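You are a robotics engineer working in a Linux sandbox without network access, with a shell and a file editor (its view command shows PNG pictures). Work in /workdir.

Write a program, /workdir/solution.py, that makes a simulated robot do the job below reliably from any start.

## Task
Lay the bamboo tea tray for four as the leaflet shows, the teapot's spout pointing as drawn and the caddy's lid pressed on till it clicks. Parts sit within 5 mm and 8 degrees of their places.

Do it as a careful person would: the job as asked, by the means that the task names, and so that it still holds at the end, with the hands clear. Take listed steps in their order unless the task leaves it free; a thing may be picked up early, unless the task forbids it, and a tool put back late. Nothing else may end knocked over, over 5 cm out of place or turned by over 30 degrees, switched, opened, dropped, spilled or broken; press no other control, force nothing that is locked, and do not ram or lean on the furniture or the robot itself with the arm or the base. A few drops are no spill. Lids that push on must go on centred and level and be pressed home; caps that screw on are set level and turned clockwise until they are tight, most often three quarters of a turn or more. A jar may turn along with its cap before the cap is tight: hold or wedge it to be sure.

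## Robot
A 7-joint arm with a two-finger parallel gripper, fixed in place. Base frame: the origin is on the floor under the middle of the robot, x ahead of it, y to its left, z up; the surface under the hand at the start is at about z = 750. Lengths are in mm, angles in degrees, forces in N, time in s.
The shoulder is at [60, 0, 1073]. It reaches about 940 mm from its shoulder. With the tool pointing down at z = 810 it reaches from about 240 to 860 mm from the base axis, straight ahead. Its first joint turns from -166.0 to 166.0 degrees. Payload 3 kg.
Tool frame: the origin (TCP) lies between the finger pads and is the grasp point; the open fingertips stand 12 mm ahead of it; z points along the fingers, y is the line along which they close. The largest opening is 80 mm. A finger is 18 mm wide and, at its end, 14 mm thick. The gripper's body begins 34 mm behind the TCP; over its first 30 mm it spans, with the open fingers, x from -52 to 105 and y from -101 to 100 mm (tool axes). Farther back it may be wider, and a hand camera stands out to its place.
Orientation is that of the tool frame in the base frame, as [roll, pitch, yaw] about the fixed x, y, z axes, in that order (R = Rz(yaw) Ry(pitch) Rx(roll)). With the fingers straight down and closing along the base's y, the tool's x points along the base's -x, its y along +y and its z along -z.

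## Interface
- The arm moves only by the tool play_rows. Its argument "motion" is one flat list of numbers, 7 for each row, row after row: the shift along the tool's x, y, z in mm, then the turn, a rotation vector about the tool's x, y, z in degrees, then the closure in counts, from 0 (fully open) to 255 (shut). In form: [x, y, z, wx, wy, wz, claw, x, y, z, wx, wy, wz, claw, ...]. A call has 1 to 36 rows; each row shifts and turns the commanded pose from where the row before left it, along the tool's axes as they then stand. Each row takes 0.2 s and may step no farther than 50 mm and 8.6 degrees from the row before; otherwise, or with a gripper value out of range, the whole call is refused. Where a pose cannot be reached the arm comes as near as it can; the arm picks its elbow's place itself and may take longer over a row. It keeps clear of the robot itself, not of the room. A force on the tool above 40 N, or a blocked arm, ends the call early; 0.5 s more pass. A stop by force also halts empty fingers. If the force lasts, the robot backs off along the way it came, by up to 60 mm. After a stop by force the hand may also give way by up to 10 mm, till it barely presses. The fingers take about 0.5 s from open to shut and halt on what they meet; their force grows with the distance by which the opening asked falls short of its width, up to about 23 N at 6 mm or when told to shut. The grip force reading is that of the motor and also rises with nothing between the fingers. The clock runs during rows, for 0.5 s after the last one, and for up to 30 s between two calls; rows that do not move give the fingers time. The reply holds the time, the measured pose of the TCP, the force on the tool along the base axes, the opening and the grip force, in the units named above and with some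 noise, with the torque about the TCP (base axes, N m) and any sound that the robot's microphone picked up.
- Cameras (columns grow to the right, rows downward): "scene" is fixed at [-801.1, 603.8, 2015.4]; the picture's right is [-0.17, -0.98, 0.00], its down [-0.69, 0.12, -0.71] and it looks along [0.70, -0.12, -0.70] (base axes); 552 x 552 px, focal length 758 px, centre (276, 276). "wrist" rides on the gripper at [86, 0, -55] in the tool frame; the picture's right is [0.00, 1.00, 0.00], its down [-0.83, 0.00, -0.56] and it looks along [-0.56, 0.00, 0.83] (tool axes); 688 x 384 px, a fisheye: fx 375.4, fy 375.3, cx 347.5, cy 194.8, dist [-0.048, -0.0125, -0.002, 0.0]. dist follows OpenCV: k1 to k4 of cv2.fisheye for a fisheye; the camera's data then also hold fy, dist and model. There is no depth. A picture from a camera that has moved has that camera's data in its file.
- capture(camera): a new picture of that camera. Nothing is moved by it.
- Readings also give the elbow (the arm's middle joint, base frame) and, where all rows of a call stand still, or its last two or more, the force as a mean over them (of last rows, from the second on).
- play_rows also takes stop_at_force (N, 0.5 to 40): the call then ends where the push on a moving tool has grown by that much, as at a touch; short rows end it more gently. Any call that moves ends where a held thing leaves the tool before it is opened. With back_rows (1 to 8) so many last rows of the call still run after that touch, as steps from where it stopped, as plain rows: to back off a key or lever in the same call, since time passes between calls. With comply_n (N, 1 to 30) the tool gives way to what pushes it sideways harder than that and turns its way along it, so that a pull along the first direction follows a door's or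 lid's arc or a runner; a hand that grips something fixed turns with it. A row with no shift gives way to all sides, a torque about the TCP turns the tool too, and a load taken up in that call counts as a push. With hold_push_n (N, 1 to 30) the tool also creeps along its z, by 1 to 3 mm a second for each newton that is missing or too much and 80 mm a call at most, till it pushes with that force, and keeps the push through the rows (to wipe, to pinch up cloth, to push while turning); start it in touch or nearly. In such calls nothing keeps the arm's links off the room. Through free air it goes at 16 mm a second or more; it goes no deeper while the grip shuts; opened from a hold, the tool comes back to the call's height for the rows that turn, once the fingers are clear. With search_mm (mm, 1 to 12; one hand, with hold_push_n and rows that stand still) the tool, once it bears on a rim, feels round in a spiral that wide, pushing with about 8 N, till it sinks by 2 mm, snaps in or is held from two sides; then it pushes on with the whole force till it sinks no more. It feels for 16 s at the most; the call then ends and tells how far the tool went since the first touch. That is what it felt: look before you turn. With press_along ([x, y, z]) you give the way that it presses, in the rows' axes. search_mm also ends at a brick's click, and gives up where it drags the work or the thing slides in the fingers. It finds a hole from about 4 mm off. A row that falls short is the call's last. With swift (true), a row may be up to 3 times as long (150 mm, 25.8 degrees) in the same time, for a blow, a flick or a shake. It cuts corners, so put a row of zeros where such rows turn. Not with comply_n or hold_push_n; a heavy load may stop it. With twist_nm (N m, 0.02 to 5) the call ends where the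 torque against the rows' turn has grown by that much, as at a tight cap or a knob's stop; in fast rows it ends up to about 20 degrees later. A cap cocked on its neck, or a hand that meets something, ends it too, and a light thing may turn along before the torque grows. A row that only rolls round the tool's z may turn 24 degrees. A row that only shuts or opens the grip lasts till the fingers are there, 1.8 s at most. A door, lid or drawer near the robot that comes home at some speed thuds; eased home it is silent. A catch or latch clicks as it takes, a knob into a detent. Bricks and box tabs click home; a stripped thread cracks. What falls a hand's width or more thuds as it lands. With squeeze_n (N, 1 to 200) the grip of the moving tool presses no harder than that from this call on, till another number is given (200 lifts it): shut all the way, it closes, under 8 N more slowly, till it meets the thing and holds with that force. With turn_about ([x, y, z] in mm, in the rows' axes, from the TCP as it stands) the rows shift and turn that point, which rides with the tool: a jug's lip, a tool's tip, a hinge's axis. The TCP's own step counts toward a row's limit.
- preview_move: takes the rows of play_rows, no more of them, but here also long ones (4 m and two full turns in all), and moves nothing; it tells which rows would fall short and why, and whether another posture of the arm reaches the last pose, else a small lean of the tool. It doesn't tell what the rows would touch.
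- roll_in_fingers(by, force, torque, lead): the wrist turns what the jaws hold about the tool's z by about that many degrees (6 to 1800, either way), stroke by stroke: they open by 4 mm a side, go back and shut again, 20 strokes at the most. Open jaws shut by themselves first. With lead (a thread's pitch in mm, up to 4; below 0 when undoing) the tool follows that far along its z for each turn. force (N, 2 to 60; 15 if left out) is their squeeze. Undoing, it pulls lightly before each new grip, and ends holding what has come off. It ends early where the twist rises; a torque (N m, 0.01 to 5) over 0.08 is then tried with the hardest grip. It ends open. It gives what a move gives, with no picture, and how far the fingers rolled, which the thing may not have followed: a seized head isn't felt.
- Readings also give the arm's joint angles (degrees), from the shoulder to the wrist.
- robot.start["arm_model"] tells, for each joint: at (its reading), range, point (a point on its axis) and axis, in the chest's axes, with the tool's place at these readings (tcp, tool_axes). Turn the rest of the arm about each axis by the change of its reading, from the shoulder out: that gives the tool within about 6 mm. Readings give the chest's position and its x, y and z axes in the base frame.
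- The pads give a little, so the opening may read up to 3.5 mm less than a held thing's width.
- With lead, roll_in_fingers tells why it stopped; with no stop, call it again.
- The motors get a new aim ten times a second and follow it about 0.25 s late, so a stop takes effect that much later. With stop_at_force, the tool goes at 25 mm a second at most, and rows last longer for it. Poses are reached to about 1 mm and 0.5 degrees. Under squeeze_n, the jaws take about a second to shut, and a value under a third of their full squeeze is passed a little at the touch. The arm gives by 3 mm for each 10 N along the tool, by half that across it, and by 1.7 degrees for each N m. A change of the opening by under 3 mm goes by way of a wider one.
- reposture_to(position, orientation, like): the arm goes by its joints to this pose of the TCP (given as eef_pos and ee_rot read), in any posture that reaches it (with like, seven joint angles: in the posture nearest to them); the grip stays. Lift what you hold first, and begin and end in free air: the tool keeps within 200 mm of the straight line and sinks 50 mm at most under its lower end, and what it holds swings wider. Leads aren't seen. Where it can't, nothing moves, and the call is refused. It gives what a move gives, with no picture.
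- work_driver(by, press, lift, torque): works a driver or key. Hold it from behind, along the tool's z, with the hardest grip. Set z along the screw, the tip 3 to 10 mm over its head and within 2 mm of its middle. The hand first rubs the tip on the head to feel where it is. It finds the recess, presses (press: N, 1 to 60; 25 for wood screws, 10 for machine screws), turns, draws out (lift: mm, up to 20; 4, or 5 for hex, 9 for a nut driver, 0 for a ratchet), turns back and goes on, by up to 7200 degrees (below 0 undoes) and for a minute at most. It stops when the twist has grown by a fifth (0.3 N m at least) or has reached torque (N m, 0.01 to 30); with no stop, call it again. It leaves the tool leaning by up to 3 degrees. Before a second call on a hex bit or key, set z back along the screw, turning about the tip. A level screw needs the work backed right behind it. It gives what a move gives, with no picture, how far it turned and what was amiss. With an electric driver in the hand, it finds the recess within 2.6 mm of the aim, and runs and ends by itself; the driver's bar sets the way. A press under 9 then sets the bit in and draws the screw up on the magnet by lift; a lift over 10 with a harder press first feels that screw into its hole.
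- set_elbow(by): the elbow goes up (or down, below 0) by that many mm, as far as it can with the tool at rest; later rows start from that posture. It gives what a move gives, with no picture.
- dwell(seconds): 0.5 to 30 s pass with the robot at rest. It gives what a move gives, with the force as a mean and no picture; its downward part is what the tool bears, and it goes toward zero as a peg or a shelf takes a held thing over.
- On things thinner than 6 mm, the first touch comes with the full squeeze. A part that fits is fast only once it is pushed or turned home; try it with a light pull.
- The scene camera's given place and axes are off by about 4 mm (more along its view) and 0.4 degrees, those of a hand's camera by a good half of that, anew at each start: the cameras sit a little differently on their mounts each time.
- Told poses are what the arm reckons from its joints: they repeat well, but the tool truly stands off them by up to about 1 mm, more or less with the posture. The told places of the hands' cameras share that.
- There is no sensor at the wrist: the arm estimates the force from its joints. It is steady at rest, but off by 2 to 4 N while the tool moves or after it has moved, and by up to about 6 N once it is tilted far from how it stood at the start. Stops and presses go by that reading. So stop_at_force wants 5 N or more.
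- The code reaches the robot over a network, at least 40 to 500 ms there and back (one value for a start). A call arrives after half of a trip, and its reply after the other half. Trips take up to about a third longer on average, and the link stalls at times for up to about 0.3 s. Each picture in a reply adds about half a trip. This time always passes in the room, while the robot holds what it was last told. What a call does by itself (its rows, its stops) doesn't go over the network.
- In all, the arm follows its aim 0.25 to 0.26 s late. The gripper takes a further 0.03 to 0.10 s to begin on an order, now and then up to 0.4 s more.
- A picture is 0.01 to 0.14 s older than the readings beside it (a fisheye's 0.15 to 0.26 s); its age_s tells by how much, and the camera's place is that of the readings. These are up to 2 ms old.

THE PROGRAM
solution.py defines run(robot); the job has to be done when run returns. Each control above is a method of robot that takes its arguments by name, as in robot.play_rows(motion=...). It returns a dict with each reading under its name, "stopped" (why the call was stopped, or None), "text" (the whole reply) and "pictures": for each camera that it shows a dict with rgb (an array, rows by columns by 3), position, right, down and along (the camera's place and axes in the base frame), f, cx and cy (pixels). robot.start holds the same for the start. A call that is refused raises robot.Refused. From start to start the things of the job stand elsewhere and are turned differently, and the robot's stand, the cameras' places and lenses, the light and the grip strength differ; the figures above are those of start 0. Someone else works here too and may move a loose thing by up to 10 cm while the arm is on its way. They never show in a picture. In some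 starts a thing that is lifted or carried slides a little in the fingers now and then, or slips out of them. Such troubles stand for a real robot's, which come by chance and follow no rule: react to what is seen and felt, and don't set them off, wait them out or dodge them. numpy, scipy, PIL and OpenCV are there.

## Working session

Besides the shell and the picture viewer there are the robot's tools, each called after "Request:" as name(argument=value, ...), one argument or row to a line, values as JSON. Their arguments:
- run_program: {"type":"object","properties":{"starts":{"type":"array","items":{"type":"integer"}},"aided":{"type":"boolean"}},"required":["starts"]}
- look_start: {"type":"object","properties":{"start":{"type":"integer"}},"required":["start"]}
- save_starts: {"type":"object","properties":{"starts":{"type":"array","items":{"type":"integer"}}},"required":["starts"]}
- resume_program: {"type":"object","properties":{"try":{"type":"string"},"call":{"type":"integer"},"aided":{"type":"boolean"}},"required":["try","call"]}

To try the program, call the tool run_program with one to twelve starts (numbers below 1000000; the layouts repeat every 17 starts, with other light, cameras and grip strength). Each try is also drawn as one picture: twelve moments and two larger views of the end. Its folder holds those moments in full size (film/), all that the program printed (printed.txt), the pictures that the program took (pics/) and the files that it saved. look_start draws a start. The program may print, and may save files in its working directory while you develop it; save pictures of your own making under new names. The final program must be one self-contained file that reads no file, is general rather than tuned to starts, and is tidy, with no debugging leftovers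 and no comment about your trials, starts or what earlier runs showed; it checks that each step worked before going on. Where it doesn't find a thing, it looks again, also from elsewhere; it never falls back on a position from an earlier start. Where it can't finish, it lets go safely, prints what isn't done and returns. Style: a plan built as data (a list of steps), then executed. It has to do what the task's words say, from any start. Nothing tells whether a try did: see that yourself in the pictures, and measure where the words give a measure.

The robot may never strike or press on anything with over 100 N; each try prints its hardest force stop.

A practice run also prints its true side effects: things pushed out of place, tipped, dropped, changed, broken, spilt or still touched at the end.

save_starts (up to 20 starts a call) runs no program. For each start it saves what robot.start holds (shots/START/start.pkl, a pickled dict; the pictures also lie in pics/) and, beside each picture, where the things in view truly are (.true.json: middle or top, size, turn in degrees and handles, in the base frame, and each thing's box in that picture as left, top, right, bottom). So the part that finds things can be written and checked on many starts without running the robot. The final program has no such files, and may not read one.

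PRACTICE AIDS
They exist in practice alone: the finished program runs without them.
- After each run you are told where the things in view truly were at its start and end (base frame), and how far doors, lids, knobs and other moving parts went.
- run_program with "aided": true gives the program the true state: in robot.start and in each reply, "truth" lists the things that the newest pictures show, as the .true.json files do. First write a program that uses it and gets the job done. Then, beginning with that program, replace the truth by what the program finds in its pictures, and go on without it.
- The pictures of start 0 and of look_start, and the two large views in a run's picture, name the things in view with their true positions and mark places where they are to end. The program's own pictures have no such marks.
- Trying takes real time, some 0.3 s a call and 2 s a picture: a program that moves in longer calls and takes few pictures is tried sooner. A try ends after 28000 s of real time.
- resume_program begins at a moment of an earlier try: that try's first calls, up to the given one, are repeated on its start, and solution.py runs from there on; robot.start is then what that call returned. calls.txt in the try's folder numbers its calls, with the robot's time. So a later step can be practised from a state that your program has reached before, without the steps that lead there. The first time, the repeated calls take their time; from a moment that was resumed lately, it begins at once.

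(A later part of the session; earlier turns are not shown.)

```bash
cd /workdir && ls -la . src dev tmp runs && cat src/a_data.py src/b_vision.py
```

```text
.:
total 68
drwxr-xr-x  9 agent agent  4096 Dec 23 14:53 .
drwxr-xr-x 22 root  root   4096 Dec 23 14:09 ..
drwxr-xr-x  2 agent agent  4096 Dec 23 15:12 dev
drwxr-xr-x  2 agent agent  4096 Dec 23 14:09 pics
drwxr-xr-x 11 agent agent  4096 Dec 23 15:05 runs
drwxr-xr-x 19 agent agent  4096 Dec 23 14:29 shots
-rw-r--r--  1 agent agent 30823 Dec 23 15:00 solution.py
drwxr-xr-x  2 agent agent  4096 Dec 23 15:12 src
drwxr-xr-x  3 agent agent  4096 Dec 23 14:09 start0
drwxr-xr-x  2 agent agent  4096 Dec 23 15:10 tmp

dev:
total 36
drwxr-xr-x 2 agent agent 4096 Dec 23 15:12 .
drwxr-xr-x 9 agent agent 4096 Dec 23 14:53 ..
-rw-r--r-- 1 agent agent 2067 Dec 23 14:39 base0.py
-rw-r--r-- 1 agent agent 1310 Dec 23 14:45 cam.py
-rw-r--r-- 1 agent agent 1082 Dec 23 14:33 g1.py
-rw-r--r-- 1 agent agent 1573 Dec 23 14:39 g2.py
-rw-r--r-- 1 agent agent 2913 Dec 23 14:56 g3.py
-rw-r--r-- 1 agent agent  429 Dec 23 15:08 h.py
-rw-r--r-- 1 agent agent 3612 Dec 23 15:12 tail.py

runs:
total 44
drwxr-xr-x 11 agent agent 4096 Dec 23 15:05 .
drwxr-xr-x  9 agent agent 4096 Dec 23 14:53 ..
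drwxr-xr-x  4 agent agent 4096 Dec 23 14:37 002_start0
drwxr-xr-x  4 agent agent 4096 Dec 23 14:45 003_start0
drwxr-xr-x  4 agent agent 4096 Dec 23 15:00 004_start1
drwxr-xr-x  4 agent agent 4096 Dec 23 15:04 005_start10
drwxr-xr-x  4 agent agent 4096 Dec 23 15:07 005_start11
drwxr-xr-x  4 agent agent 4096 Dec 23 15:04 005_start12
drwxr-xr-x  4 agent agent 4096 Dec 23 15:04 005_start13
drwxr-xr-x  4 agent agent 4096 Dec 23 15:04 005_start2
drwxr-xr-x  4 agent agent 4096 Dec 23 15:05 005_start6

src:
total 80
drwxr-xr-x 2 agent agent  4096 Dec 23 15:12 .
drwxr-xr-x 9 agent agent  4096 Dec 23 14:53 ..
-rw-r--r-- 1 agent agent  8801 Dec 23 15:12 a_data.py
-rw-r--r-- 1 agent agent 16452 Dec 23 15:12 b_vision.py
-rw-r--r-- 1 agent agent  8898 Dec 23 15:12 c_find.py
-rw-r--r-- 1 agent agent  4664 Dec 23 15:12 d_arm.py
-rw-r--r-- 1 agent agent  6441 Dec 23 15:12 e_room.py
-rw-r--r-- 1 agent agent  9022 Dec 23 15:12 f_job.py

tmp:
total 15132
drwxr-xr-x 2 agent agent    4096 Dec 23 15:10 .
drwxr-xr-x 9 agent agent    4096 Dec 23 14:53 ..
-rw-r--r-- 1 agent agent 1008913 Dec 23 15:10 a.png
-rw-r--r-- 1 agent agent  346041 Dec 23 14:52 b.png
-rw-r--r-- 1 agent agent    3061 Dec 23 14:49 ba.py
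-rw-r--r-- 1 agent agent     655 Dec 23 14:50 ba_cam.pkl
-rw-r--r-- 1 agent agent     655 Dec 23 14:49 ba_eef.pkl
-rw-r--r-- 1 agent agent     277 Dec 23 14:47 l.py
-rw-r--r-- 1 agent agent 2310451 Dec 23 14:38 leaf.png
-rw-r--r-- 1 agent agent 1631994 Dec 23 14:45 o0.png
-rw-r--r-- 1 agent agent 1547028 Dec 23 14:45 o1.png
-rw-r--r-- 1 agent agent    5303 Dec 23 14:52 prof.py
-rw-r--r-- 1 agent agent 3117246 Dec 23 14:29 sc0.png
-rw-r--r-- 1 agent agent 2865578 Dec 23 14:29 sc1.png
-rw-r--r-- 1 agent agent 2600341 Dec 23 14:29 sc2.png
-rw-r--r-- 1 agent agent     753 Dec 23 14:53 t1.py
-rw-r--r-- 1 agent agent    1326 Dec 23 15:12 t2.py
-rw-r--r-- 1 agent agent    1657 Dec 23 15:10 t3.py
-rw-r--r-- 1 agent agent    1159 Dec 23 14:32 tab.py
"""Lay the bamboo tea tray for four guests, as its leaflet shows.

Every part is a turned shape whose outline is fitted to the hand camera's pictures; the tray's own pattern
calibrates that camera. PLAN lists the leaflet's steps. Each is looked at before, during and after the move.
Lengths are in mm and angles in degrees; a pose is a 4 x 4 matrix.
"""
from dataclasses import dataclass, field, replace
from functools import cached_property
from itertools import product

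import cv2
import numpy as np
from scipy.ndimage import gaussian_filter1d, maximum_filter
from scipy.spatial.transform import Rotation

# ---------------------------------------------------------------- the tea set

TABLE_Z = 750.0
MAT_HEIGHT = 4.0

# Tray frame: origin in the middle of its top, x to the right and y to the back as the leaflet draws it.
TRAY_HALF = (170.0, 110.0)
TRAY_HEIGHT = 32.0
RECESS_DEPTH = 3.0
RECESSES = {  # x, y, radius
    'pot recess': (-98.0, 43.0, 43.2),
    'pitcher recess': (30.0, 48.0, 27.3),
    'caddy recess': (120.0, 48.0, 26.8),
    'recess 1': (-123.0, -64.0, 29.0),
    'recess 2': (-41.0, -64.0, 29.0),
    'recess 3': (41.0, -64.0, 29.0),
    'recess 4': (123.0, -64.0, 29.0),
}


@dataclass(eq=False)
class Kind:
    """A sort of part. Its frame lies in the middle of its foot, z up."""
    name: str
    profile: tuple  # (radius, height, shows as a crease), from the foot up the outside and down the inside
    rim: tuple  # (radius, height) of the circle that shows best from above
    swatch: tuple  # (radius, height) of rings that have the part's colour
    colour: tuple  # brightness, red over green and green over blue, as logarithms against the table
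    width: float  # between the fingers
    grip_z: float  # of the TCP over the foot
    grip_r: float = 0.0  # of the TCP from the axis, for a part that is taken by its wall
    grip_roll: float = 0.0  # that lays the outer finger flat on such a wall
    tubes: tuple = ()  # (radius, centre line in the x-z plane) of spout and handle

    @cached_property
    def shape(self):
        return np.array(self.profile, float)

    @cached_property
    def radius(self):
        return self.shape[:, 0].max()

    @cached_property
    def height(self):
        return self.shape[:, 1].max()

    @cached_property
    def tiers(self):
        """(radius, height) of the upright cylinders that together cover the part's body."""
        corners = {(r, z) for r, z, _ in self.profile}
        return [(r, z) for r, z in corners if sum(r2 >= r and z2 >= z for r2, z2 in corners) == 1]

    @cached_property
    def section(self):
        """The solid's half section, at four cells a millimetre."""
        cells = np.zeros((300, 220), np.uint8)
        cv2.fillPoly(cells, [np.round(self.shape[:, :2] * 4 + (0, 4)).astype(np.int32)], 1)
        return cv2.erode(cells, np.ones((3, 3))) > 0


DISH = Kind('pot dish', ((0, 0, 0), (41.5, 0, 0), (45.3, 17, 1), (42.3, 17, 1), (30.5, 5, 1), (0, 5, 0)),
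            rim=(45, 17), swatch=((10, 5), (22, 5)), colour=(-0.83, 0.0, -0.01), width=12, grip_z=17.5,
            grip_r=39, grip_roll=12)
TEAPOT = Kind('teapot', ((0, 0, 0), (27, 0, 0), (28, 3.5, 0), (35, 13, 0), (38.8, 28, 0), (36.3, 40, 0),
                         (28, 54, 0), (27.5, 57, 1), (25.3, 57, 1), (25, 4, 0), (0, 4, 0)),
              rim=(25.5, 57), swatch=((35, 43), (32, 48)), colour=(-0.54, 0.28, 0.09), width=77, grip_z=30,
              tubes=((5.0, ((-40, 27), (-47, 33), (-54, 43), (-60, 54))),
                     (4.2, ((36, 47), (44, 48), (52, 48), (60, 44), (64.5, 36), (61, 27), (53, 23)))))
INFUSER = Kind('infuser', ((0, 0, 0), (19.4, 0, 0), (24.2, 36.5, 0), (28, 36.5, 0), (28, 46, 1), (21.5, 46, 1),
                           (17.6, 3, 0), (0, 3, 0)),
               rim=(21.5, 46), swatch=((25, 46), (20, 30)), colour=(-0.46, 0.0, -0.01), width=56, grip_z=48)
POT_LID = Kind('teapot lid', ((0, 0, 0), (16, 0, 0), (19, 7.5, 0), (28.3, 7.5, 0), (28.4, 9.4, 0), (18.4, 15.2, 0),
                              (6.4, 18, 1), (8, 23.5, 0), (7.6, 29, 0), (5, 31, 0), (0, 31, 0)),
               rim=(28.4, 8.5), swatch=((23, 12.6), (15, 16)), colour=(-0.57, 0.31, 0.06), width=16, grip_z=31)
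PITCHER = Kind('pitcher', ((0, 0, 0), (25.2, 0, 0), (27.2, 6.3, 0), (28.5, 30, 0), (28.2, 61, 0), (27.4, 62, 0),
                           (26, 62, 1), (24, 4, 0), (0, 4, 0)),
               rim=(27, 62), swatch=((27, 62), (25.7, 54), (28.4, 45)), colour=(-0.06, 0.03, 0.05), width=57, grip_z=48)
STRAINER = Kind('strainer', ((0, 0, 0), (19, 0, 0), (25, 9.5, 0), (29.2, 9.5, 0), (29.5, 21, 1), (26.5, 21, 1),
                             (17.3, 3, 1), (0, 3, 0)),
                rim=(29.3, 21), swatch=((28, 21), (23, 14.2)), colour=(-0.57, 0.19, 0.62), width=59, grip_z=22)
CADDY = Kind('caddy', ((0, 0, 0), (25.2, 0, 0), (25.5, 52, 1), (23.8, 52, 1), (23.5, 60, 0), (22, 62, 0),
                       (0, 62, 0)),
             rim=(24.5, 54), swatch=((25.5, 44), (25.4, 28)), colour=(-0.89, 0.57, 0.02), width=51, grip_z=46)
CADDY_LID = Kind('caddy lid', ((0, 0, 0), (27.2, 0, 0), (27.2, 15.3, 1), (0, 15.3, 0)),
                 rim=(27.2, 15), swatch=((10, 15.3), (21, 15.3)), colour=(-0.55, 0.62, 0.01), width=55, grip_z=15)
COASTER = Kind('coaster', ((0, 0, 0), (27.7, 0, 0), (28, 13, 1), (19.5, 13, 1), (16.5, 9, 1), (0, 9, 0)),
               rim=(28, 13), swatch=((24, 13), (9, 9)), colour=(-0.82, 0.2, 0.15), width=56, grip_z=16.5)
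CUP = Kind('cup', ((0, 0, 0), (14.6, 0, 0), (14.5, 7, 0), (22.2, 14.3, 0), (24.6, 33, 0), (24, 34.2, 0),
                   (22.6, 34, 1), (20, 15, 0), (0, 8, 0)),
           rim=(24, 34), swatch=((22, 29), (23.5, 34.2), (24, 27)), colour=(0, 0, 0), width=48, grip_z=30)
GREEN_CUP = replace(CUP, name='green cup', colour=(-0.37, -0.16, 0.12))
WHITE_CUP = replace(CUP, name='white cup', colour=(-0.18, 0.01, 0.03))
BLUE_CUP = replace(CUP, name='blue cup', colour=(-0.65, -0.2, -0.26))
YELLOW_CUP = replace(CUP, name='yellow cup', colour=(-0.52, 0.16, 0.45))

# ---------------------------------------------------------------- the plan


@dataclass(frozen=True)
class Step:
    panel: int  # of the leaflet
    part: str
    kind: Kind
    onto: str  # a recess of the tray, or the part of an earlier step
    rise: float = 0.0  # of the part's foot over the foot of what it stands on
    press: bool = False


PLAN = [
    Step(2, 'pot dish', DISH, 'pot recess'),
    Step(3, 'teapot', TEAPOT, 'pot dish', 5.0),
    Step(4, 'infuser', INFUSER, 'teapot', 20.5),
    Step(5, 'teapot lid', POT_LID, 'infuser', 38.5),
    Step(6, 'caddy', CADDY, 'caddy recess'),
    Step(6, 'pitcher', PITCHER, 'pitcher recess'),
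    Step(7, 'caddy lid', CADDY_LID, 'caddy', 50.0, press=True),
    Step(7, 'strainer', STRAINER, 'pitcher', 52.5),
    Step(8, 'coaster 1', COASTER, 'recess 1'),
    Step(8, 'coaster 2', COASTER, 'recess 2'),
    Step(8, 'coaster 3', COASTER, 'recess 3'),
    Step(8, 'coaster 4', COASTER, 'recess 4'),
    Step(9, 'green cup', GREEN_CUP, 'coaster 1', 9.0),
    Step(9, 'white cup', WHITE_CUP, 'coaster 2', 9.0),
    Step(9, 'blue cup', BLUE_CUP, 'coaster 3', 9.0),
    Step(9, 'yellow cup', YELLOW_CUP, 'coaster 4', 9.0),
]
KINDS = list(dict.fromkeys(step.kind for step in PLAN))

# ---------------------------------------------------------------- geometry

UP = np.array([0.0, 0.0, 1.0])


def pose(position=(0, 0, 0), turn=(0, 0, 0)):
    """The pose with this position and this rotation vector."""
    result = np.eye(4)
    result[:3, :3] = Rotation.from_rotvec(turn, degrees=True).as_matrix()
    result[:3, 3] = position
    return result


def apply(frame, points):
    return np.asarray(points, float) @ frame[:3, :3].T + frame[:3, 3]


def inverse(frame):
    return np.linalg.inv(frame)


def raised(frame, height):
    return pose((0, 0, height)) @ frame


def turn_of(frame):
    return Rotation.from_matrix(frame[:3, :3]).as_rotvec(degrees=True)


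def bearing(vector):
    return float(np.degrees(np.arctan2(vector[1], vector[0])))


def lean_of(frame):
    return float(np.degrees(np.arccos(np.clip(frame[2, 2], -1, 1))))


def wrap(angle, lowest=-180.0):
    return (angle - lowest) % 360 + lowest


def unit(vectors):
    return vectors / (np.linalg.norm(vectors, axis=-1, keepdims=True) + 1e-12)


def apart(a, b):
    """Level distance between two points."""
    return float(np.hypot(a[0] - b[0], a[1] - b[1]))


def spokes(count):
    angles = np.arange(count) * 2 * np.pi / count
    return np.stack([np.cos(angles), np.sin(angles), np.zeros(count)], 1)


def ground_grid(centre, half, cell):
    """Points of a level rectangle round the centre; rows run along y, columns along x."""
    x, y = np.meshgrid(*(np.arange(-side, side + cell / 2, cell) for side in half))
    return np.stack([x, y, np.zeros_like(x)], -1) + centre


# ---------------------------------------------------------------- pictures

CAMERA_SLANT = 34.2
NOMINAL_MOUNT = pose((85.6, 0, -54.5), (0, -CAMERA_SLANT, 0)) @ pose(turn=(0, 0, 90))
EDGE_STEP = 0.5  # pixels between the samples across an edge
FAINT_EDGE = 0.035  # change of log colour per pixel that counts as half an edge


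def hand_boxes(opening):
    """Corner points of the convex pieces of the hand that its camera sees, in the tool frame."""
    gap = opening / 2
    pieces = [list(product((-20, 20), (y, y + 34), (-34, -50))) for y in range(-102, 102, 34)]
    for side in (-1, 1):
        def slab(half, inner, outer, z):
            return list(product((-half, half), (side * (gap + inner), side * (gap + outer)), (z,)))
        pieces.append(slab(10, -1, 15, 13) + slab(10, -1, 16, -8))
        pieces.append(slab(10, 0, 16, -5) + slab(12, 8, 29, -22) + slab(12, 8, 29, -36))
    return pieces


class View:
    """A picture of the hand camera, and that camera's pose (axes: right, down, along)."""

    def __init__(self, picture, tool, opening, mount=None):
        self.rgb = cv2.GaussianBlur(np.asarray(picture['rgb'], np.float32), (0, 0), 0.8)
        self.focal = np.array([picture['f'], picture['fy']])
        self.centre = np.array([picture['cx'], picture['cy']])
        self.fisheye = np.array(picture['dist'])
        self.tool = tool
        self.frame = tool @ (NOMINAL_MOUNT if mount is None else mount)
        self.free = np.zeros(self.rgb.shape[:2], np.uint8)
        self.free[3:-3, 3:-3] = 1
        rows, columns = np.indices(self.free.shape)
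        self.free[np.hypot(columns - self.centre[0], rows - self.centre[1]) > 0.95 * self.focal[0]] = 0
        for corners in hand_boxes(opening):
            hull = cv2.convexHull(self.project(apply(tool, corners)).astype(np.int32))
            cv2.fillConvexPoly(self.free, hull, 0)

    @property
    def eye(self):
        return self.frame[:3, 3]

    def project(self, points):
        local = (points - self.eye) @ self.frame[:3, :3]
        off_axis = np.hypot(local[..., 0], local[..., 1]) + 1e-9
        angle = np.minimum(np.arctan2(off_axis, local[..., 2]), 1.5)
        scale = angle * np.polyval([*self.fisheye[::-1], 1], angle * angle) / off_axis
        return local[..., :2] * scale[..., None] * self.focal + self.centre

    @staticmethod
    def sample(image, pixels, how=cv2.INTER_LINEAR):
        if pixels.ndim == 2:
            return View.sample(image, pixels[:, None], how)[:, 0]
        if pixels.size == 0:
            return np.zeros(pixels.shape[:2] + image.shape[2:], image.dtype)
        return cv2.remap(image, np.clip(pixels, -9, 9999).astype(np.float32), None, how)

    def shows(self, pixels):
        return self.sample(self.free, pixels, cv2.INTER_NEAREST) > 0

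    @cached_property
    def tone(self):
        return np.log(self.rgb + 16)

    @cached_property
    def white(self):
        """The tone of the table: that of the brighter among the pale pixels."""
        tones = self.tone[self.free > 0][::7]
        pale = tones[(abs(tones[:, 0] - tones[:, 1] + 0.05) < 0.2) & (abs(tones[:, 1] - tones[:, 2] + 0.1) < 0.2)]
        tones = pale if len(pale) > 200 else tones
        return np.median(tones[tones[:, 1] >= np.percentile(tones[:, 1], 40)], 0)

    @cached_property
    def yellow(self):
        yellow = self.tone @ np.float32([0.4, 0.6, -1])
        return yellow - np.percentile(yellow, 20)

    @cached_property
    def slopes(self):
        """Per pixel, summed over the colours: the gradient's xx, xy and yy products."""
        dx = cv2.Scharr(self.tone, -1, 1, 0) / 32
        dy = cv2.Scharr(self.tone, -1, 0, 1) / 32
        return np.stack([(dx * dx).sum(2), (dx * dy).sum(2), (dy * dy).sum(2)], -1)

    def edges(self, points, tangents, reach):
        """Look for edges up to `reach` pixels to either side of the outline points that the picture shows.

        Gives those points, their pixels of travel across the edge per millimetre of shift, and for each a row of
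        edge strengths (0 to 1) with the offsets at which they lie.
        """
        pixels = self.project(points)
        seen = self.shows(pixels)
        points, tangents, pixels = points[seen], tangents[seen], pixels[seen]
        along = unit(self.project(points + 0.1 * tangents) - pixels)
        across = np.stack([along[:, 1], -along[:, 0]], 1)
        gain = np.stack([((self.project(points + 0.1 * axis) - pixels) * across).sum(1) * 10 for axis in np.eye(3)], 1)
        offsets = np.arange(-round(reach / EDGE_STEP), round(reach / EDGE_STEP) + 1) * EDGE_STEP
        line = pixels[:, None] + offsets[:, None] * across[:, None]
        xx, xy, yy = np.moveaxis(self.sample(self.slopes, line, cv2.INTER_CUBIC), -1, 0)
        nx, ny = across[:, :1], across[:, 1:]
        power = np.maximum(xx * nx * nx + 2 * xy * nx * ny + yy * ny * ny, 0)
        askew = np.maximum(xx + yy - power, 0)
        size = np.sqrt(power)
        before, after = np.roll(size, 1, 1), np.roll(size, -1, 1)
        peak = (size > before) & (size >= after) & self.shows(line)
        peak[:, [0, -1]] = False
        strength = peak * power / (power + 8 * askew + FAINT_EDGE ** 2)
        between = 0.5 * (after - before) / np.maximum(2 * size - before - after, 1e-9)
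        return points, gain, strength, offsets + EDGE_STEP * np.clip(between, -0.5, 0.5)


# ---------------------------------------------------------------- outlines


def hidden(kind, points, eye, start=1.0, length=90.0, pace=0.75):
    """Which points the part's own solid hides from the eye; all in the part's frame."""
    rays = points[:, None] + unit(eye - points)[:, None] * np.arange(start, length, pace)[:, None]
    rows = np.clip(rays[..., 2] * 4 + 4.5, 0, kind.section.shape[0] - 1).astype(int)
    columns = np.minimum(np.hypot(rays[..., 0], rays[..., 1]) * 4 + 0.5, kind.section.shape[1] - 1).astype(int)
    return kind.section[rows, columns].any(1)


def tube_lines(kind, pace=2.0):
    """Points along the middle of the spout and the handle, with their directions and radii."""
    points, directions, radii = [], [], []
    for radius, line in kind.tubes:
        corners = np.insert(np.array(line, float), 1, 0, axis=1)
        for a, b in zip(corners, corners[1:]):
            for share in np.arange(0, 1, pace / np.linalg.norm(b - a)):
                points.append(a + share * (b - a))
                directions.append(unit(b - a))
                radii.append(radius)
    return np.reshape(points, (-1, 3)), np.reshape(directions, (-1, 3)), np.array(radii)


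def part_outline(kind, eye, tubes=True):
    """Points and tangents of the silhouette and creases that show from the eye, in the part's frame."""
    r, z, crease = kind.shape.T
    dr, dz = np.diff(r), np.diff(z)
    out = spokes(60)
    facing = dz[:, None] * (out @ eye - r[:-1, None]) - (dr * (eye[2] - z[:-1]))[:, None] > 0
    points, tangents = [], []
    for k in range(1, len(r) - 1):
        convex = dr[k - 1] * dz[k] > dz[k - 1] * dr[k]
        edge = (convex & (facing[k - 1] != facing[k])) | (facing[k - 1] & facing[k] & (crease[k] > 0))
        points.append(out[edge] * r[k] + UP * z[k])
        tangents.append(out[edge][:, [1, 0, 2]] * (-1, 1, 0))
    for k in np.flatnonzero(dz > 3):
        cosine = (r[k] + dr[k] * (eye[2] - z[k]) / dz[k]) / (np.hypot(*eye[:2]) + 1e-6)
        if abs(cosine) < 1:
            shares = np.arange(1.5, dz[k], 3)[:, None] / dz[k]
            for angle in np.arctan2(eye[1], eye[0]) + np.arccos(cosine) * np.array([-1, 1]):
                side = np.array([np.cos(angle), np.sin(angle), 0])
                points.append(side * (r[k] + shares * dr[k]) + UP * (z[k] + shares * dz[k]))
                tangents.append(np.tile(unit(side * dr[k] + UP * dz[k]), (len(shares), 1)))
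    if tubes and kind.tubes:
        middle, directions, radii = tube_lines(kind)
        aside = unit(np.cross(directions, eye - middle)) * radii[:, None]
        points += [middle + aside, middle - aside]
        tangents += [directions, directions]
    points, tangents = np.vstack(points), np.vstack(tangents)
    seen = ~hidden(kind, points, eye)
    return points[seen], tangents[seen]


def tray_outline(eye):
    """Points and tangents of the slots, and of those edges of the tray's top whose wall is out of sight."""
    rims = [(np.array([x, y, 0]) + radius * spokes(40), spokes(40)) for x, y, radius in RECESSES.values()]
    for side, (axis, other) in product((-1, 1), ((0, 1), (1, 0))):
        line = np.zeros((24, 3))
        line[:, axis] = side * TRAY_HALF[axis]
        line[:, other] = np.linspace(-0.95, 0.95, 24) * TRAY_HALF[other]
        rims.append((line, np.tile(-side * np.eye(3)[axis], (24, 1))))
    points, towards_wood = (np.vstack(rows) for rows in zip(*rims))
    clean = ((eye - points) * towards_wood).sum(1) > 0
    slots = np.array([(x + side, y, 0) for x in np.linspace(-150, 150, 25) for side in (-1.5, 1.5) for y in (-21, -13)])
    return (np.vstack([points[clean], slots]),
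            np.vstack([np.cross(UP, towards_wood[clean]), np.tile([0.0, 1.0, 0.0], (len(slots), 1))]))


def unobstructed(points, eye, others):
    """Which points none of the other parts hides from the eye."""
    clear = np.ones(len(points), bool)
    for other in others:
        into = inverse(other.pose)
        local, local_eye = apply(into, points), apply(into, eye)
        rays = unit(local_eye - local)
        to_middle = UP * other.kind.height / 2 - local
        ahead = (to_middle * rays).sum(1)
        bound = np.hypot(other.kind.radius, other.kind.height / 2)
        near = (np.linalg.norm(to_middle - ahead[:, None] * rays, axis=1) < bound) & (ahead > -bound)
        if near.any():
            entry = local[near] + rays[near] * np.maximum(ahead[near] - bound, 0)[:, None]
            clear[near] &= ~hidden(other.kind, entry, local_eye, length=2 * bound, pace=1.0)
    return clear


# ---------------------------------------------------------------- fitting


def twist_gain(points, gain, frame):
    """Pixels of edge travel per millimetre of shift along, and per degree of turn about, the frame's axes."""
    turning = np.radians(np.cross(points - frame[:3, 3], gain))
    return np.hstack([gain @ frame[:3, :3], turning @ frame[:3, :3]])


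def nearest_edges(strength, offsets, travel, width):
    pull = strength * np.exp(-0.5 * ((offsets - travel[:, None]) / width) ** 2)
    best = (np.arange(len(pull)), pull.argmax(1))
    return pull[best], offsets[best]


def settle(gain, strength, offsets, change, expected, spread, widths):
    """The change of parameters that draws an outline onto its nearest edges, and each point's support then."""
    stiffness = np.diag(1 / np.square(spread))
    for width in widths:
        weight, target = nearest_edges(strength, offsets, gain @ change, width)
        weighted = gain.T * weight / 2
        change = np.linalg.solve(weighted @ gain + stiffness, weighted @ target + stiffness @ expected)
    return change, nearest_edges(strength, offsets, gain @ change, widths[-1])[0]


def best_trial(gain, strength, trials, width):
    """Of the trial changes, the one that lays the outline on most edges."""
    response = np.minimum(gaussian_filter1d(strength, width / EDGE_STEP, axis=1) * width / EDGE_STEP * 2.5, 1)
    response[:, [0, -1]] = 0
    columns = np.rint(trials @ gain.T / EDGE_STEP).astype(int) + response.shape[1] // 2
    return trials[response[np.arange(len(gain)), np.clip(columns, 0, response.shape[1] - 1)].sum(1).argmax()]


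def outline_edges(view, outline, frame, reach, others=()):
    points, tangents = outline(apply(inverse(frame), view.eye))
    points, tangents = apply(frame, points), tangents @ frame[:3, :3].T
    clear = unobstructed(points, view.eye, others)
    return view.edges(points[clear], tangents[clear], reach)


def trial_grid(*spans):
    """All combinations of six (half range, step) spans; None holds a parameter still."""
    axes = [[0.0] if span is None else np.arange(-span[0], span[0] + 1e-6, span[1]) for span in spans]
    return np.array(list(product(*axes, *[[0.0]] * (6 - len(spans)))))


def fit_pose(views, outline, guess, spread, trials=None, others=(), pivot=None):
    """Fit an outline to the views. Gives its pose and the share of it that lies on edges.

    The pose shifts along and turns about the axes of the pivot (by default its own), each by about its spread.
    """
    frame = guess if pivot is None else pivot
    offset = inverse(frame) @ guess
    total, support = np.zeros(6), 0.0
    scale = max(view.focal[0] / np.linalg.norm(view.eye - guess[:3, 3]) for view in views)
    for coarse in [True] * (trials is not None) + [False, False]:
        reach = 4 + (1.6 * scale * np.abs(trials).max() if coarse else 0)
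        found = [outline_edges(view, outline, frame @ offset, reach, others) for view in views]
        points, gain, strength, offsets = (np.concatenate(rows) for rows in zip(*found))
        if len(points) < 25:
            return guess, 0.0
        gain = twist_gain(points, gain, frame)
        width = max(1.0, 0.4 * scale)
        change = best_trial(gain, strength, trials, width) if coarse else np.zeros(6)
        change, support = settle(gain, strength, offsets, change, -total, spread, width * np.array([1.5, 1.2, 1, 1]))
        total += change
        frame = frame @ pose(change[:3], change[3:])
    return frame @ offset, float(support.mean())


# ---------------------------------------------------------------- finding the tray

TRAY_SEEN = 0.55  # least share of the tray's outline that must lie on edges


def fit_tray(views, guess, others=()):
    trials = trial_grid((10, 1), (10, 1), None, None, None, (3, 0.5))
    return fit_pose(views, tray_outline, guess, (20, 20, 1.5, 0.01, 0.01, 10), trials, others)


def tray_guesses(view):
    """The likeliest rough poses of the tray, from the pattern of its yellow wood."""
    cell = 5.0
    grid = ground_grid(UP * (TABLE_Z + TRAY_HEIGHT), (950, 950), cell)
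    pixels = view.project(grid)
    wood = np.clip((view.sample(view.yellow, pixels) - 0.33) / 0.1, -1, 1) * view.shows(pixels)
    patch = ground_grid(np.zeros(3), (225, 225), cell)
    guesses = []
    for yaw in range(0, 360, 3):
        x, y, _ = np.moveaxis(apply(pose(turn=(0, 0, -yaw)), patch), -1, 0)
        outside = np.maximum(abs(x) - TRAY_HALF[0], abs(y) - TRAY_HALF[1])
        pattern = np.select([outside < 0, outside < 15], [1.0, -1.0]).astype(np.float32)
        for cx, cy, radius in RECESSES.values():
            pattern[np.hypot(x - cx, y - cy) < radius] = -1.5
        match = cv2.filter2D(wood, -1, pattern, borderType=cv2.BORDER_CONSTANT)
        guesses.append((float(match.max()), pose(grid[np.unravel_index(match.argmax(), match.shape)], (0, 0, yaw))))
    scores = np.array([score for score, _ in guesses])
    peaks = np.flatnonzero(scores == maximum_filter(scores, 9, mode='wrap'))
    return [guesses[k][1] for k in sorted(peaks, key=lambda k: -scores[k])[:4]]


def find_tray(view, others=()):
    """The tray's pose if the view shows it, else None."""
    tray, support = max((fit_tray([view], guess, others) for guess in tray_guesses(view)), key=lambda fit: fit[1])
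    middles = apply(tray, [(x, y, 0) for x, y, _ in RECESSES.values()])
    return tray if support > TRAY_SEEN and view.shows(view.project(middles)).sum() >= 4 else None


def calibrate(views, tray, mount):
    """Fit the tray's pose and the camera's pose on the hand together, from views all round the tray."""
    spread = np.array([10, 10, 0.02, 0.03, 0.03, 3, 1, 1, 2, 0.15, 0.15, 0.15])
    tray = raised(tray, TABLE_Z + TRAY_HEIGHT - tray[2, 3])
    total = np.zeros(12)
    for width in (4.0, 2.0, 1.2, 1.0):
        found = []
        for view in views:
            view.frame = view.tool @ mount
            points, gain, strength, offsets = outline_edges(view, tray_outline, tray, 3 * width)
            gain = np.hstack([twist_gain(points, gain, tray), -twist_gain(points, gain, view.frame)])
            found.append((gain, strength, offsets))
        gain, strength, offsets = (np.concatenate(rows) for rows in zip(*found))
        change, support = settle(gain, strength, offsets, np.zeros(12), -total, spread, [width] * 5)
        total += change
        tray, mount = tray @ pose(change[:3], change[3:6]), mount @ pose(change[6:9], change[9:])
    for view in views:
        view.frame = view.tool @ mount
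    return tray, mount, float(support.mean())
```

```bash
cd /workdir && cat src/c_find.py src/d_arm.py
```

```text
# ---------------------------------------------------------------- finding the parts

PART_SEEN = 0.3  # least merit of a part that is really there


@dataclass(eq=False)
class Part:
    kind: Kind
    pose: np.ndarray
    merit: float = 0.0

    @property
    def foot(self):
        return self.pose[:3, 3]

    @property
    def middle(self):
        return apply(self.pose, UP * self.kind.height / 2)


def best_views(views, point, count=4):
    showing = [view for view in views if view.shows(view.project(point + 12 * spokes(4))).all()]
    return sorted(showing, key=lambda view: np.linalg.norm(view.eye - point))[:count]


def colour_of(part, views, others=()):
    """Brightness, red over green and green over blue of the part's swatches, against the table."""
    rings = np.vstack([spokes(24) * r + UP * z for r, z in part.kind.swatch])
    tones = []
    for view in views:
        points = apply(part.pose, rings[~hidden(part.kind, rings, apply(inverse(part.pose), view.eye), start=2.0)])
        pixels = view.project(points[unobstructed(points, view.eye, others)])
        tones.append(view.sample(view.tone, pixels[view.shows(pixels)]) - view.white)
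    red, green, blue = np.vstack(tones).T
    return np.median([(red + green + blue) / 3, red - green, green - blue], axis=1) if len(red) else np.full(3, 9.0)


def colour_doubt(kind, colour):
    """0 for a colour that suits the kind, growing as it strays. Glare and shade change strength more than hue."""
    hue = np.array(kind.colour[1:])
    strength = np.clip(colour[1:] @ hue / (hue @ hue + 1e-6), 0.55, 1.5)
    stray = np.linalg.norm(colour[1:] - strength * hue)
    return 2 * max(stray - 0.06, 0) + 0.3 * max(abs(colour[0] - kind.colour[0]) - 0.45, 0)


def spout_turned(kind, frame, views):
    """The frame turned about its axis so that spout and handle lie on clay-coloured pixels."""
    line = tube_lines(kind)[0]
    line = line[np.hypot(line[:, 0], line[:, 1]) > kind.radius + 6]
    frames = [frame @ pose(turn=(0, 0, yaw)) for yaw in range(0, 360, 2)]
    points = np.array([apply(turned, line) for turned in frames])
    scores = np.zeros(len(frames))
    for view in views:
        pixels = view.project(points)
        tone = view.sample(view.tone, pixels) - view.white
        scores += (np.clip(tone[..., 0] - tone[..., 1] - 0.15, -0.15, 0.15) * view.shows(pixels)).sum(1)
    return frames[gaussian_filter1d(scores, 1.5, mode='wrap').argmax()]


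def fit_part(kind, guess, views, others=(), span=4.0, rise=1.5):
    """The upright part of this kind that the views show within `span` of the guess, with its merit."""
    views = best_views(views, apply(guess, UP * kind.height / 2))
    if not views:
        return Part(kind, guess)
    trials = trial_grid((span, 0.5), (span, 0.5), (2, 2) if rise > 1 else None)
    spread = (10, 10, rise, 0.01, 0.01, 5)
    found, support = fit_pose(views, lambda eye: part_outline(kind, eye, False), guess, spread, trials, others)
    if kind.tubes and support > 0.25:
        turned, turns = spout_turned(kind, found, views), trial_grid(*[None] * 5, (8, 0.5))
        found, support = max((fit_pose(views, lambda eye: part_outline(kind, eye), turned @ pose(turn=(0, 0, flip)),
                                       spread, turns, others) for flip in (0, 180)), key=lambda fit: fit[1])
    part = Part(kind, found)
    part.merit = support - colour_doubt(kind, colour_of(part, views, others))
    return part


def level_edges(views, grid):
    """The edges that the views agree on in a level grid, as complex numbers at twice the angle of their normals."""
    flow, count = np.zeros(grid.shape[:2], np.complex64), np.zeros(grid.shape[:2], np.float32)
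    for view in views:
        pixels = view.project(grid)
        flat = view.sample(view.tone, pixels)
        dx, dy = cv2.Scharr(flat, -1, 1, 0) / 32, cv2.Scharr(flat, -1, 0, 1) / 32
        xx, xy, yy = (dx * dx).sum(2), (dx * dy).sum(2), (dy * dy).sum(2)
        weight = view.shows(pixels) * unit(view.eye - grid)[..., 2] ** 4
        flow += weight * (xx - yy + 2j * xy) / (xx + yy + (1.5 * FAINT_EDGE) ** 2)
        count += weight
    return flow / (count + 0.15)


def trace(flow, weight, normal):
    """How well a figure, given by the weights and normal angles of its cells, lies on edges at each place."""
    figure = weight * np.exp(2j * normal) / weight.sum()
    return sum(cv2.filter2D(part(flow).copy(), -1, part(figure).copy(), borderType=cv2.BORDER_CONSTANT)
               for part in (np.real, np.imag))


def rim_spots(rim, views, grid, cell):
    """Places on the grid of feet over which the views show a level circle like this rim, the clearest first."""
    radius, height = rim
    x, y, _ = np.moveaxis(ground_grid(0, [cell * np.ceil(radius / cell + 3)] * 2, cell), -1, 0)
    ring = np.exp(-0.5 * ((np.hypot(x, y) - radius) / 1.3) ** 2)
    score = trace(level_edges(views, grid + UP * height), ring, np.arctan2(y, x))
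    peaks = (score == maximum_filter(score, 7)) & (score > 0.12)
    return grid[peaks][np.argsort(-score[peaks])]


def find_parts(wanted, views, area, half, known=(), tray=None):
    """Search a level rectangle of feet for parts of the wanted kinds, leaving out known parts and the tray."""
    cell = 2.0
    grid = apply(area, ground_grid(0, half, cell))
    spots = {rim: rim_spots(rim, views, grid, cell) for rim in {kind.rim for kind in wanted}}

    def vacant(kind, foot, parts):
        if tray is not None and (abs(apply(inverse(tray), foot)[:2]) < np.add(TRAY_HALF, 10)).all():
            return False
        return all(apart(foot, part.foot) > 0.75 * (kind.radius + part.kind.radius) for part in parts)

    candidates = []
    for kind in dict.fromkeys(wanted):
        rough = [Part(kind, pose(foot)) for foot in spots[kind.rim] if vacant(kind, foot, known)][:30]
        rough = [part for part in rough
                 if colour_doubt(kind, colour_of(part, best_views(views, part.middle) or views)) < 0.3]
        candidates += [fit_part(kind, part.pose, views, known) for part in rough[:4 + 2 * wanted.count(kind)]]
    found, missing = [], list(wanted)
    for part in sorted(candidates, key=lambda part: -part.merit):
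        if part.merit > PART_SEEN and part.kind in missing and vacant(part.kind, part.foot, found):
            found.append(part)
            missing.remove(part.kind)
    return found


# ---------------------------------------------------------------- what else stands on the table

MAT_HALF = (125.0, 170.0)
MAT_RIM_HEIGHT = 11.0
LEAFLET_HALF_WIDTH = 210.0
LEAFLET_LENGTH = 307.0
LEAFLET_SLOPE = 60.0
LEAFLET_TRAYS = (((72, 18), (178, 18), (178, 86), (72, 86)), ((-87, 42), (17, 25), (36, 67), (-69, 80)),
                 ((-197, 216), (-121, 203), (-106, 235), (-185, 248)))  # its three drawings in full colour


def find_mats(views, area, half):
    """Poses of the rimmed mats on which the parts are laid out."""
    cell = 2.5
    grid = apply(area, ground_grid(UP * (TABLE_Z + MAT_RIM_HEIGHT - area[2, 3]), half, cell))
    flow = level_edges(views, grid)
    patch = ground_grid(0, (220, 220), cell)
    yaws, scores = np.arange(-12, 12.5, 1.0), []
    for yaw in yaws:
        x, y = np.moveaxis(abs(apply(pose(turn=(0, 0, -yaw)), patch)[..., :2]) - MAT_HALF, -1, 0)
        rim = np.exp(-0.5 * ((np.maximum(x, y) + 3) / 2.5) ** 2)
        scores.append(trace(flow, rim, np.radians(yaw + 90 * (y > x))))
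    best = np.max(scores, 0)
    peaks = (best == maximum_filter(best, 161)) & (best > 0.22)
    return [pose(place, (0, 0, bearing(area[:3, 0]) + yaw))
            for place, yaw in zip(grid[peaks], yaws[np.argmax(scores, 0)[peaks]])]


def find_leaflet(views, tray):
    """The leaflet's pose (x along its lower edge, z out of its face), from the trays drawn on it."""
    sheet = ground_grid(np.array([0, 130, 0]), (200, 120), 13).reshape(-1, 3)
    drawn = np.array([any(cv2.pointPolygonTest(np.float32(corners), (x, y), False) > 0 for corners in LEAFLET_TRAYS)
                      for x, y, _ in sheet])
    used = (sheet[:, 1] < 105) | ((sheet[:, 0] < -90) & (sheet[:, 1] > 180))
    sheet, pattern = sheet[used], drawn[used] - drawn[used].mean()

    def standing(x, y, yaw):
        return tray @ pose((x, y, -TRAY_HEIGHT), (0, 0, yaw)) @ pose(turn=(LEAFLET_SLOPE, 0, 0))

    best = np.array([0.0, 230.0, 0.0])
    for spans in (((168, 14), (98, 14), (20, 5)), ((12, 3), (12, 3), (4, 1))):
        trials = best + trial_grid(*spans)[:, :3]
        points = np.array([apply(standing(*trial), sheet) for trial in trials])
        votes, count = np.zeros((2,) + points.shape[:2])
        for view in views:
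            pixels = view.project(points)
            shown = view.shows(pixels)
            votes += shown * (np.clip(view.sample(view.yellow, pixels), 0.1, 0.35) - 0.2)
            count += shown
        best = trials[(votes / (count + 0.5) @ pattern).argmax()]
    return standing(*best)


# ---------------------------------------------------------------- the arm

FULL_OPENING = 80.0
FINGERS_DOWN = pose(turn=(0, 180, 0))
MAX_ROWS = 36


def hand_pose(position, heading, tilt=0.0):
    """Fingers down, the camera looking towards the heading; tilt leans the fingers that way too."""
    return pose(position, (0, 0, heading)) @ pose(turn=(0, -tilt, 0)) @ FINGERS_DOWN


def heading_of(tool):
    return bearing(tool[:3, 1]) - 90


def look_pose(target, heading, tilt, distance):
    """The hand pose that shows the target in the middle of what the fingers leave free of the picture."""
    tool = hand_pose((0, 0, 0), heading, tilt)
    return pose(target - apply(tool @ NOMINAL_MOUNT, distance * unit(np.array([0, -0.12, 1])))) @ tool


class Arm:
    """Moves in poses of the base frame, and keeps the latest readings."""

    def __init__(self, robot):
        self.robot = robot
        self.shoulder = np.add(robot.start['chest position'], robot.start['arm_model']['point'][0])
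        self.claw = 0.0
        self.note(robot.start)
        self.aim = self.tool

    def note(self, reply):
        self.reply = reply
        self.tool = pose(reply['eef_pos'], Rotation.from_euler('xyz', reply['ee_rot'], True).as_rotvec(True))
        self.opening = reply['opening']
        return reply

    @property
    def position(self):
        return self.tool[:3, 3]

    def outward(self, point):
        return bearing(point[:2] - self.shoulder[:2])

    def stretch(self, tool):
        """Distance from the shoulder to the wrist at this pose."""
        x, y, z = apply(inverse(tool), self.shoulder)
        return float(np.hypot(z + 207, np.hypot(x, y) - 88))

    def twist(self, tool):
        """How far the last joint turns the hand from looking outward."""
        return wrap(heading_of(tool) - self.outward(tool[:3, 3]), -135)

    def reaches(self, tool, longest=705):
        return 240 < self.stretch(tool) < longest and -100 < self.twist(tool) < 192

    def path(self, start, goal, pace):
        """Poses, a row apart, that ease along a straight line and turn the hand the way its joint allows."""
        a, b = start[:3, 3], goal[:3, 3]
        swing = self.twist(goal) - self.twist(start) + wrap(self.outward(b) - self.outward(a))
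        lean = turn_of(inverse(pose(turn=(0, 0, swing)) @ start) @ goal)
        count = int(np.ceil(max(np.linalg.norm(b - a) / pace, (abs(swing) + np.linalg.norm(lean)) / 8.3, 0.1)))
        speeds = np.convolve(np.ones(count), np.ones(min(count, 3)))
        upright = pose(-a) @ start
        return [pose(a + share * (b - a), (0, 0, share * swing)) @ upright @ pose(turn=share * lean)
                for share in np.cumsum(speeds) / speeds.sum()]

    def play(self, poses, **options):
        """Go through the poses. False if the call was stopped."""
        rows = []
        for goal in poses:
            shift = inverse(self.aim) @ goal
            rows += [*shift[:3, 3], *turn_of(shift), self.claw]
            self.aim = goal
        reply = self.note(self.robot.play_rows(motion=[float(value) for value in rows], **options))
        if reply['stopped']:
            self.aim = self.tool
        return not reply['stopped']

    def move(self, *goals, pace=45.0, rest=0, **options):
        poses = [self.aim]
        for goal in goals:
            poses += self.path(poses[-1], goal, pace)
        poses = poses[1:] + poses[-1:] * rest
        return all(self.play(poses[k:k + MAX_ROWS], **options) for k in range(0, len(poses), MAX_ROWS))

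    def true_up(self, goal):
        """The aim that would bring the hand to the goal, given how far it now stands off its aim."""
        return pose(np.clip(self.aim[:3, 3] - self.position, -2, 2) * (1, 1, 0)) @ goal

    def home_in(self, goal, within=0.35, tries=4):
        """Nudge the hand till it stands on the goal; friction in the joints stops it a little short."""
        for _ in range(tries):
            if apart(self.position, goal[:3, 3]) < within:
                break
            self.play([pose(0.7 * np.clip(goal[:3, 3] - self.position, -2, 2)) @ self.aim])

    def set_opening(self, opening):
        """The fingers go to this opening with the next move."""
        self.claw = float(np.clip(255 * (1 - opening / FULL_OPENING), 0, 255))

    def fingers(self, opening):
        self.set_opening(opening)
        self.play([self.aim] * 2)

    def tidy_elbow(self):
        """Raise the elbow again when it has wandered to one side."""
        if abs(self.reply['joint angles'][2]) > 40:
            try:
                self.note(self.robot.set_elbow(by=150))
            except self.robot.Refused:
                pass
```

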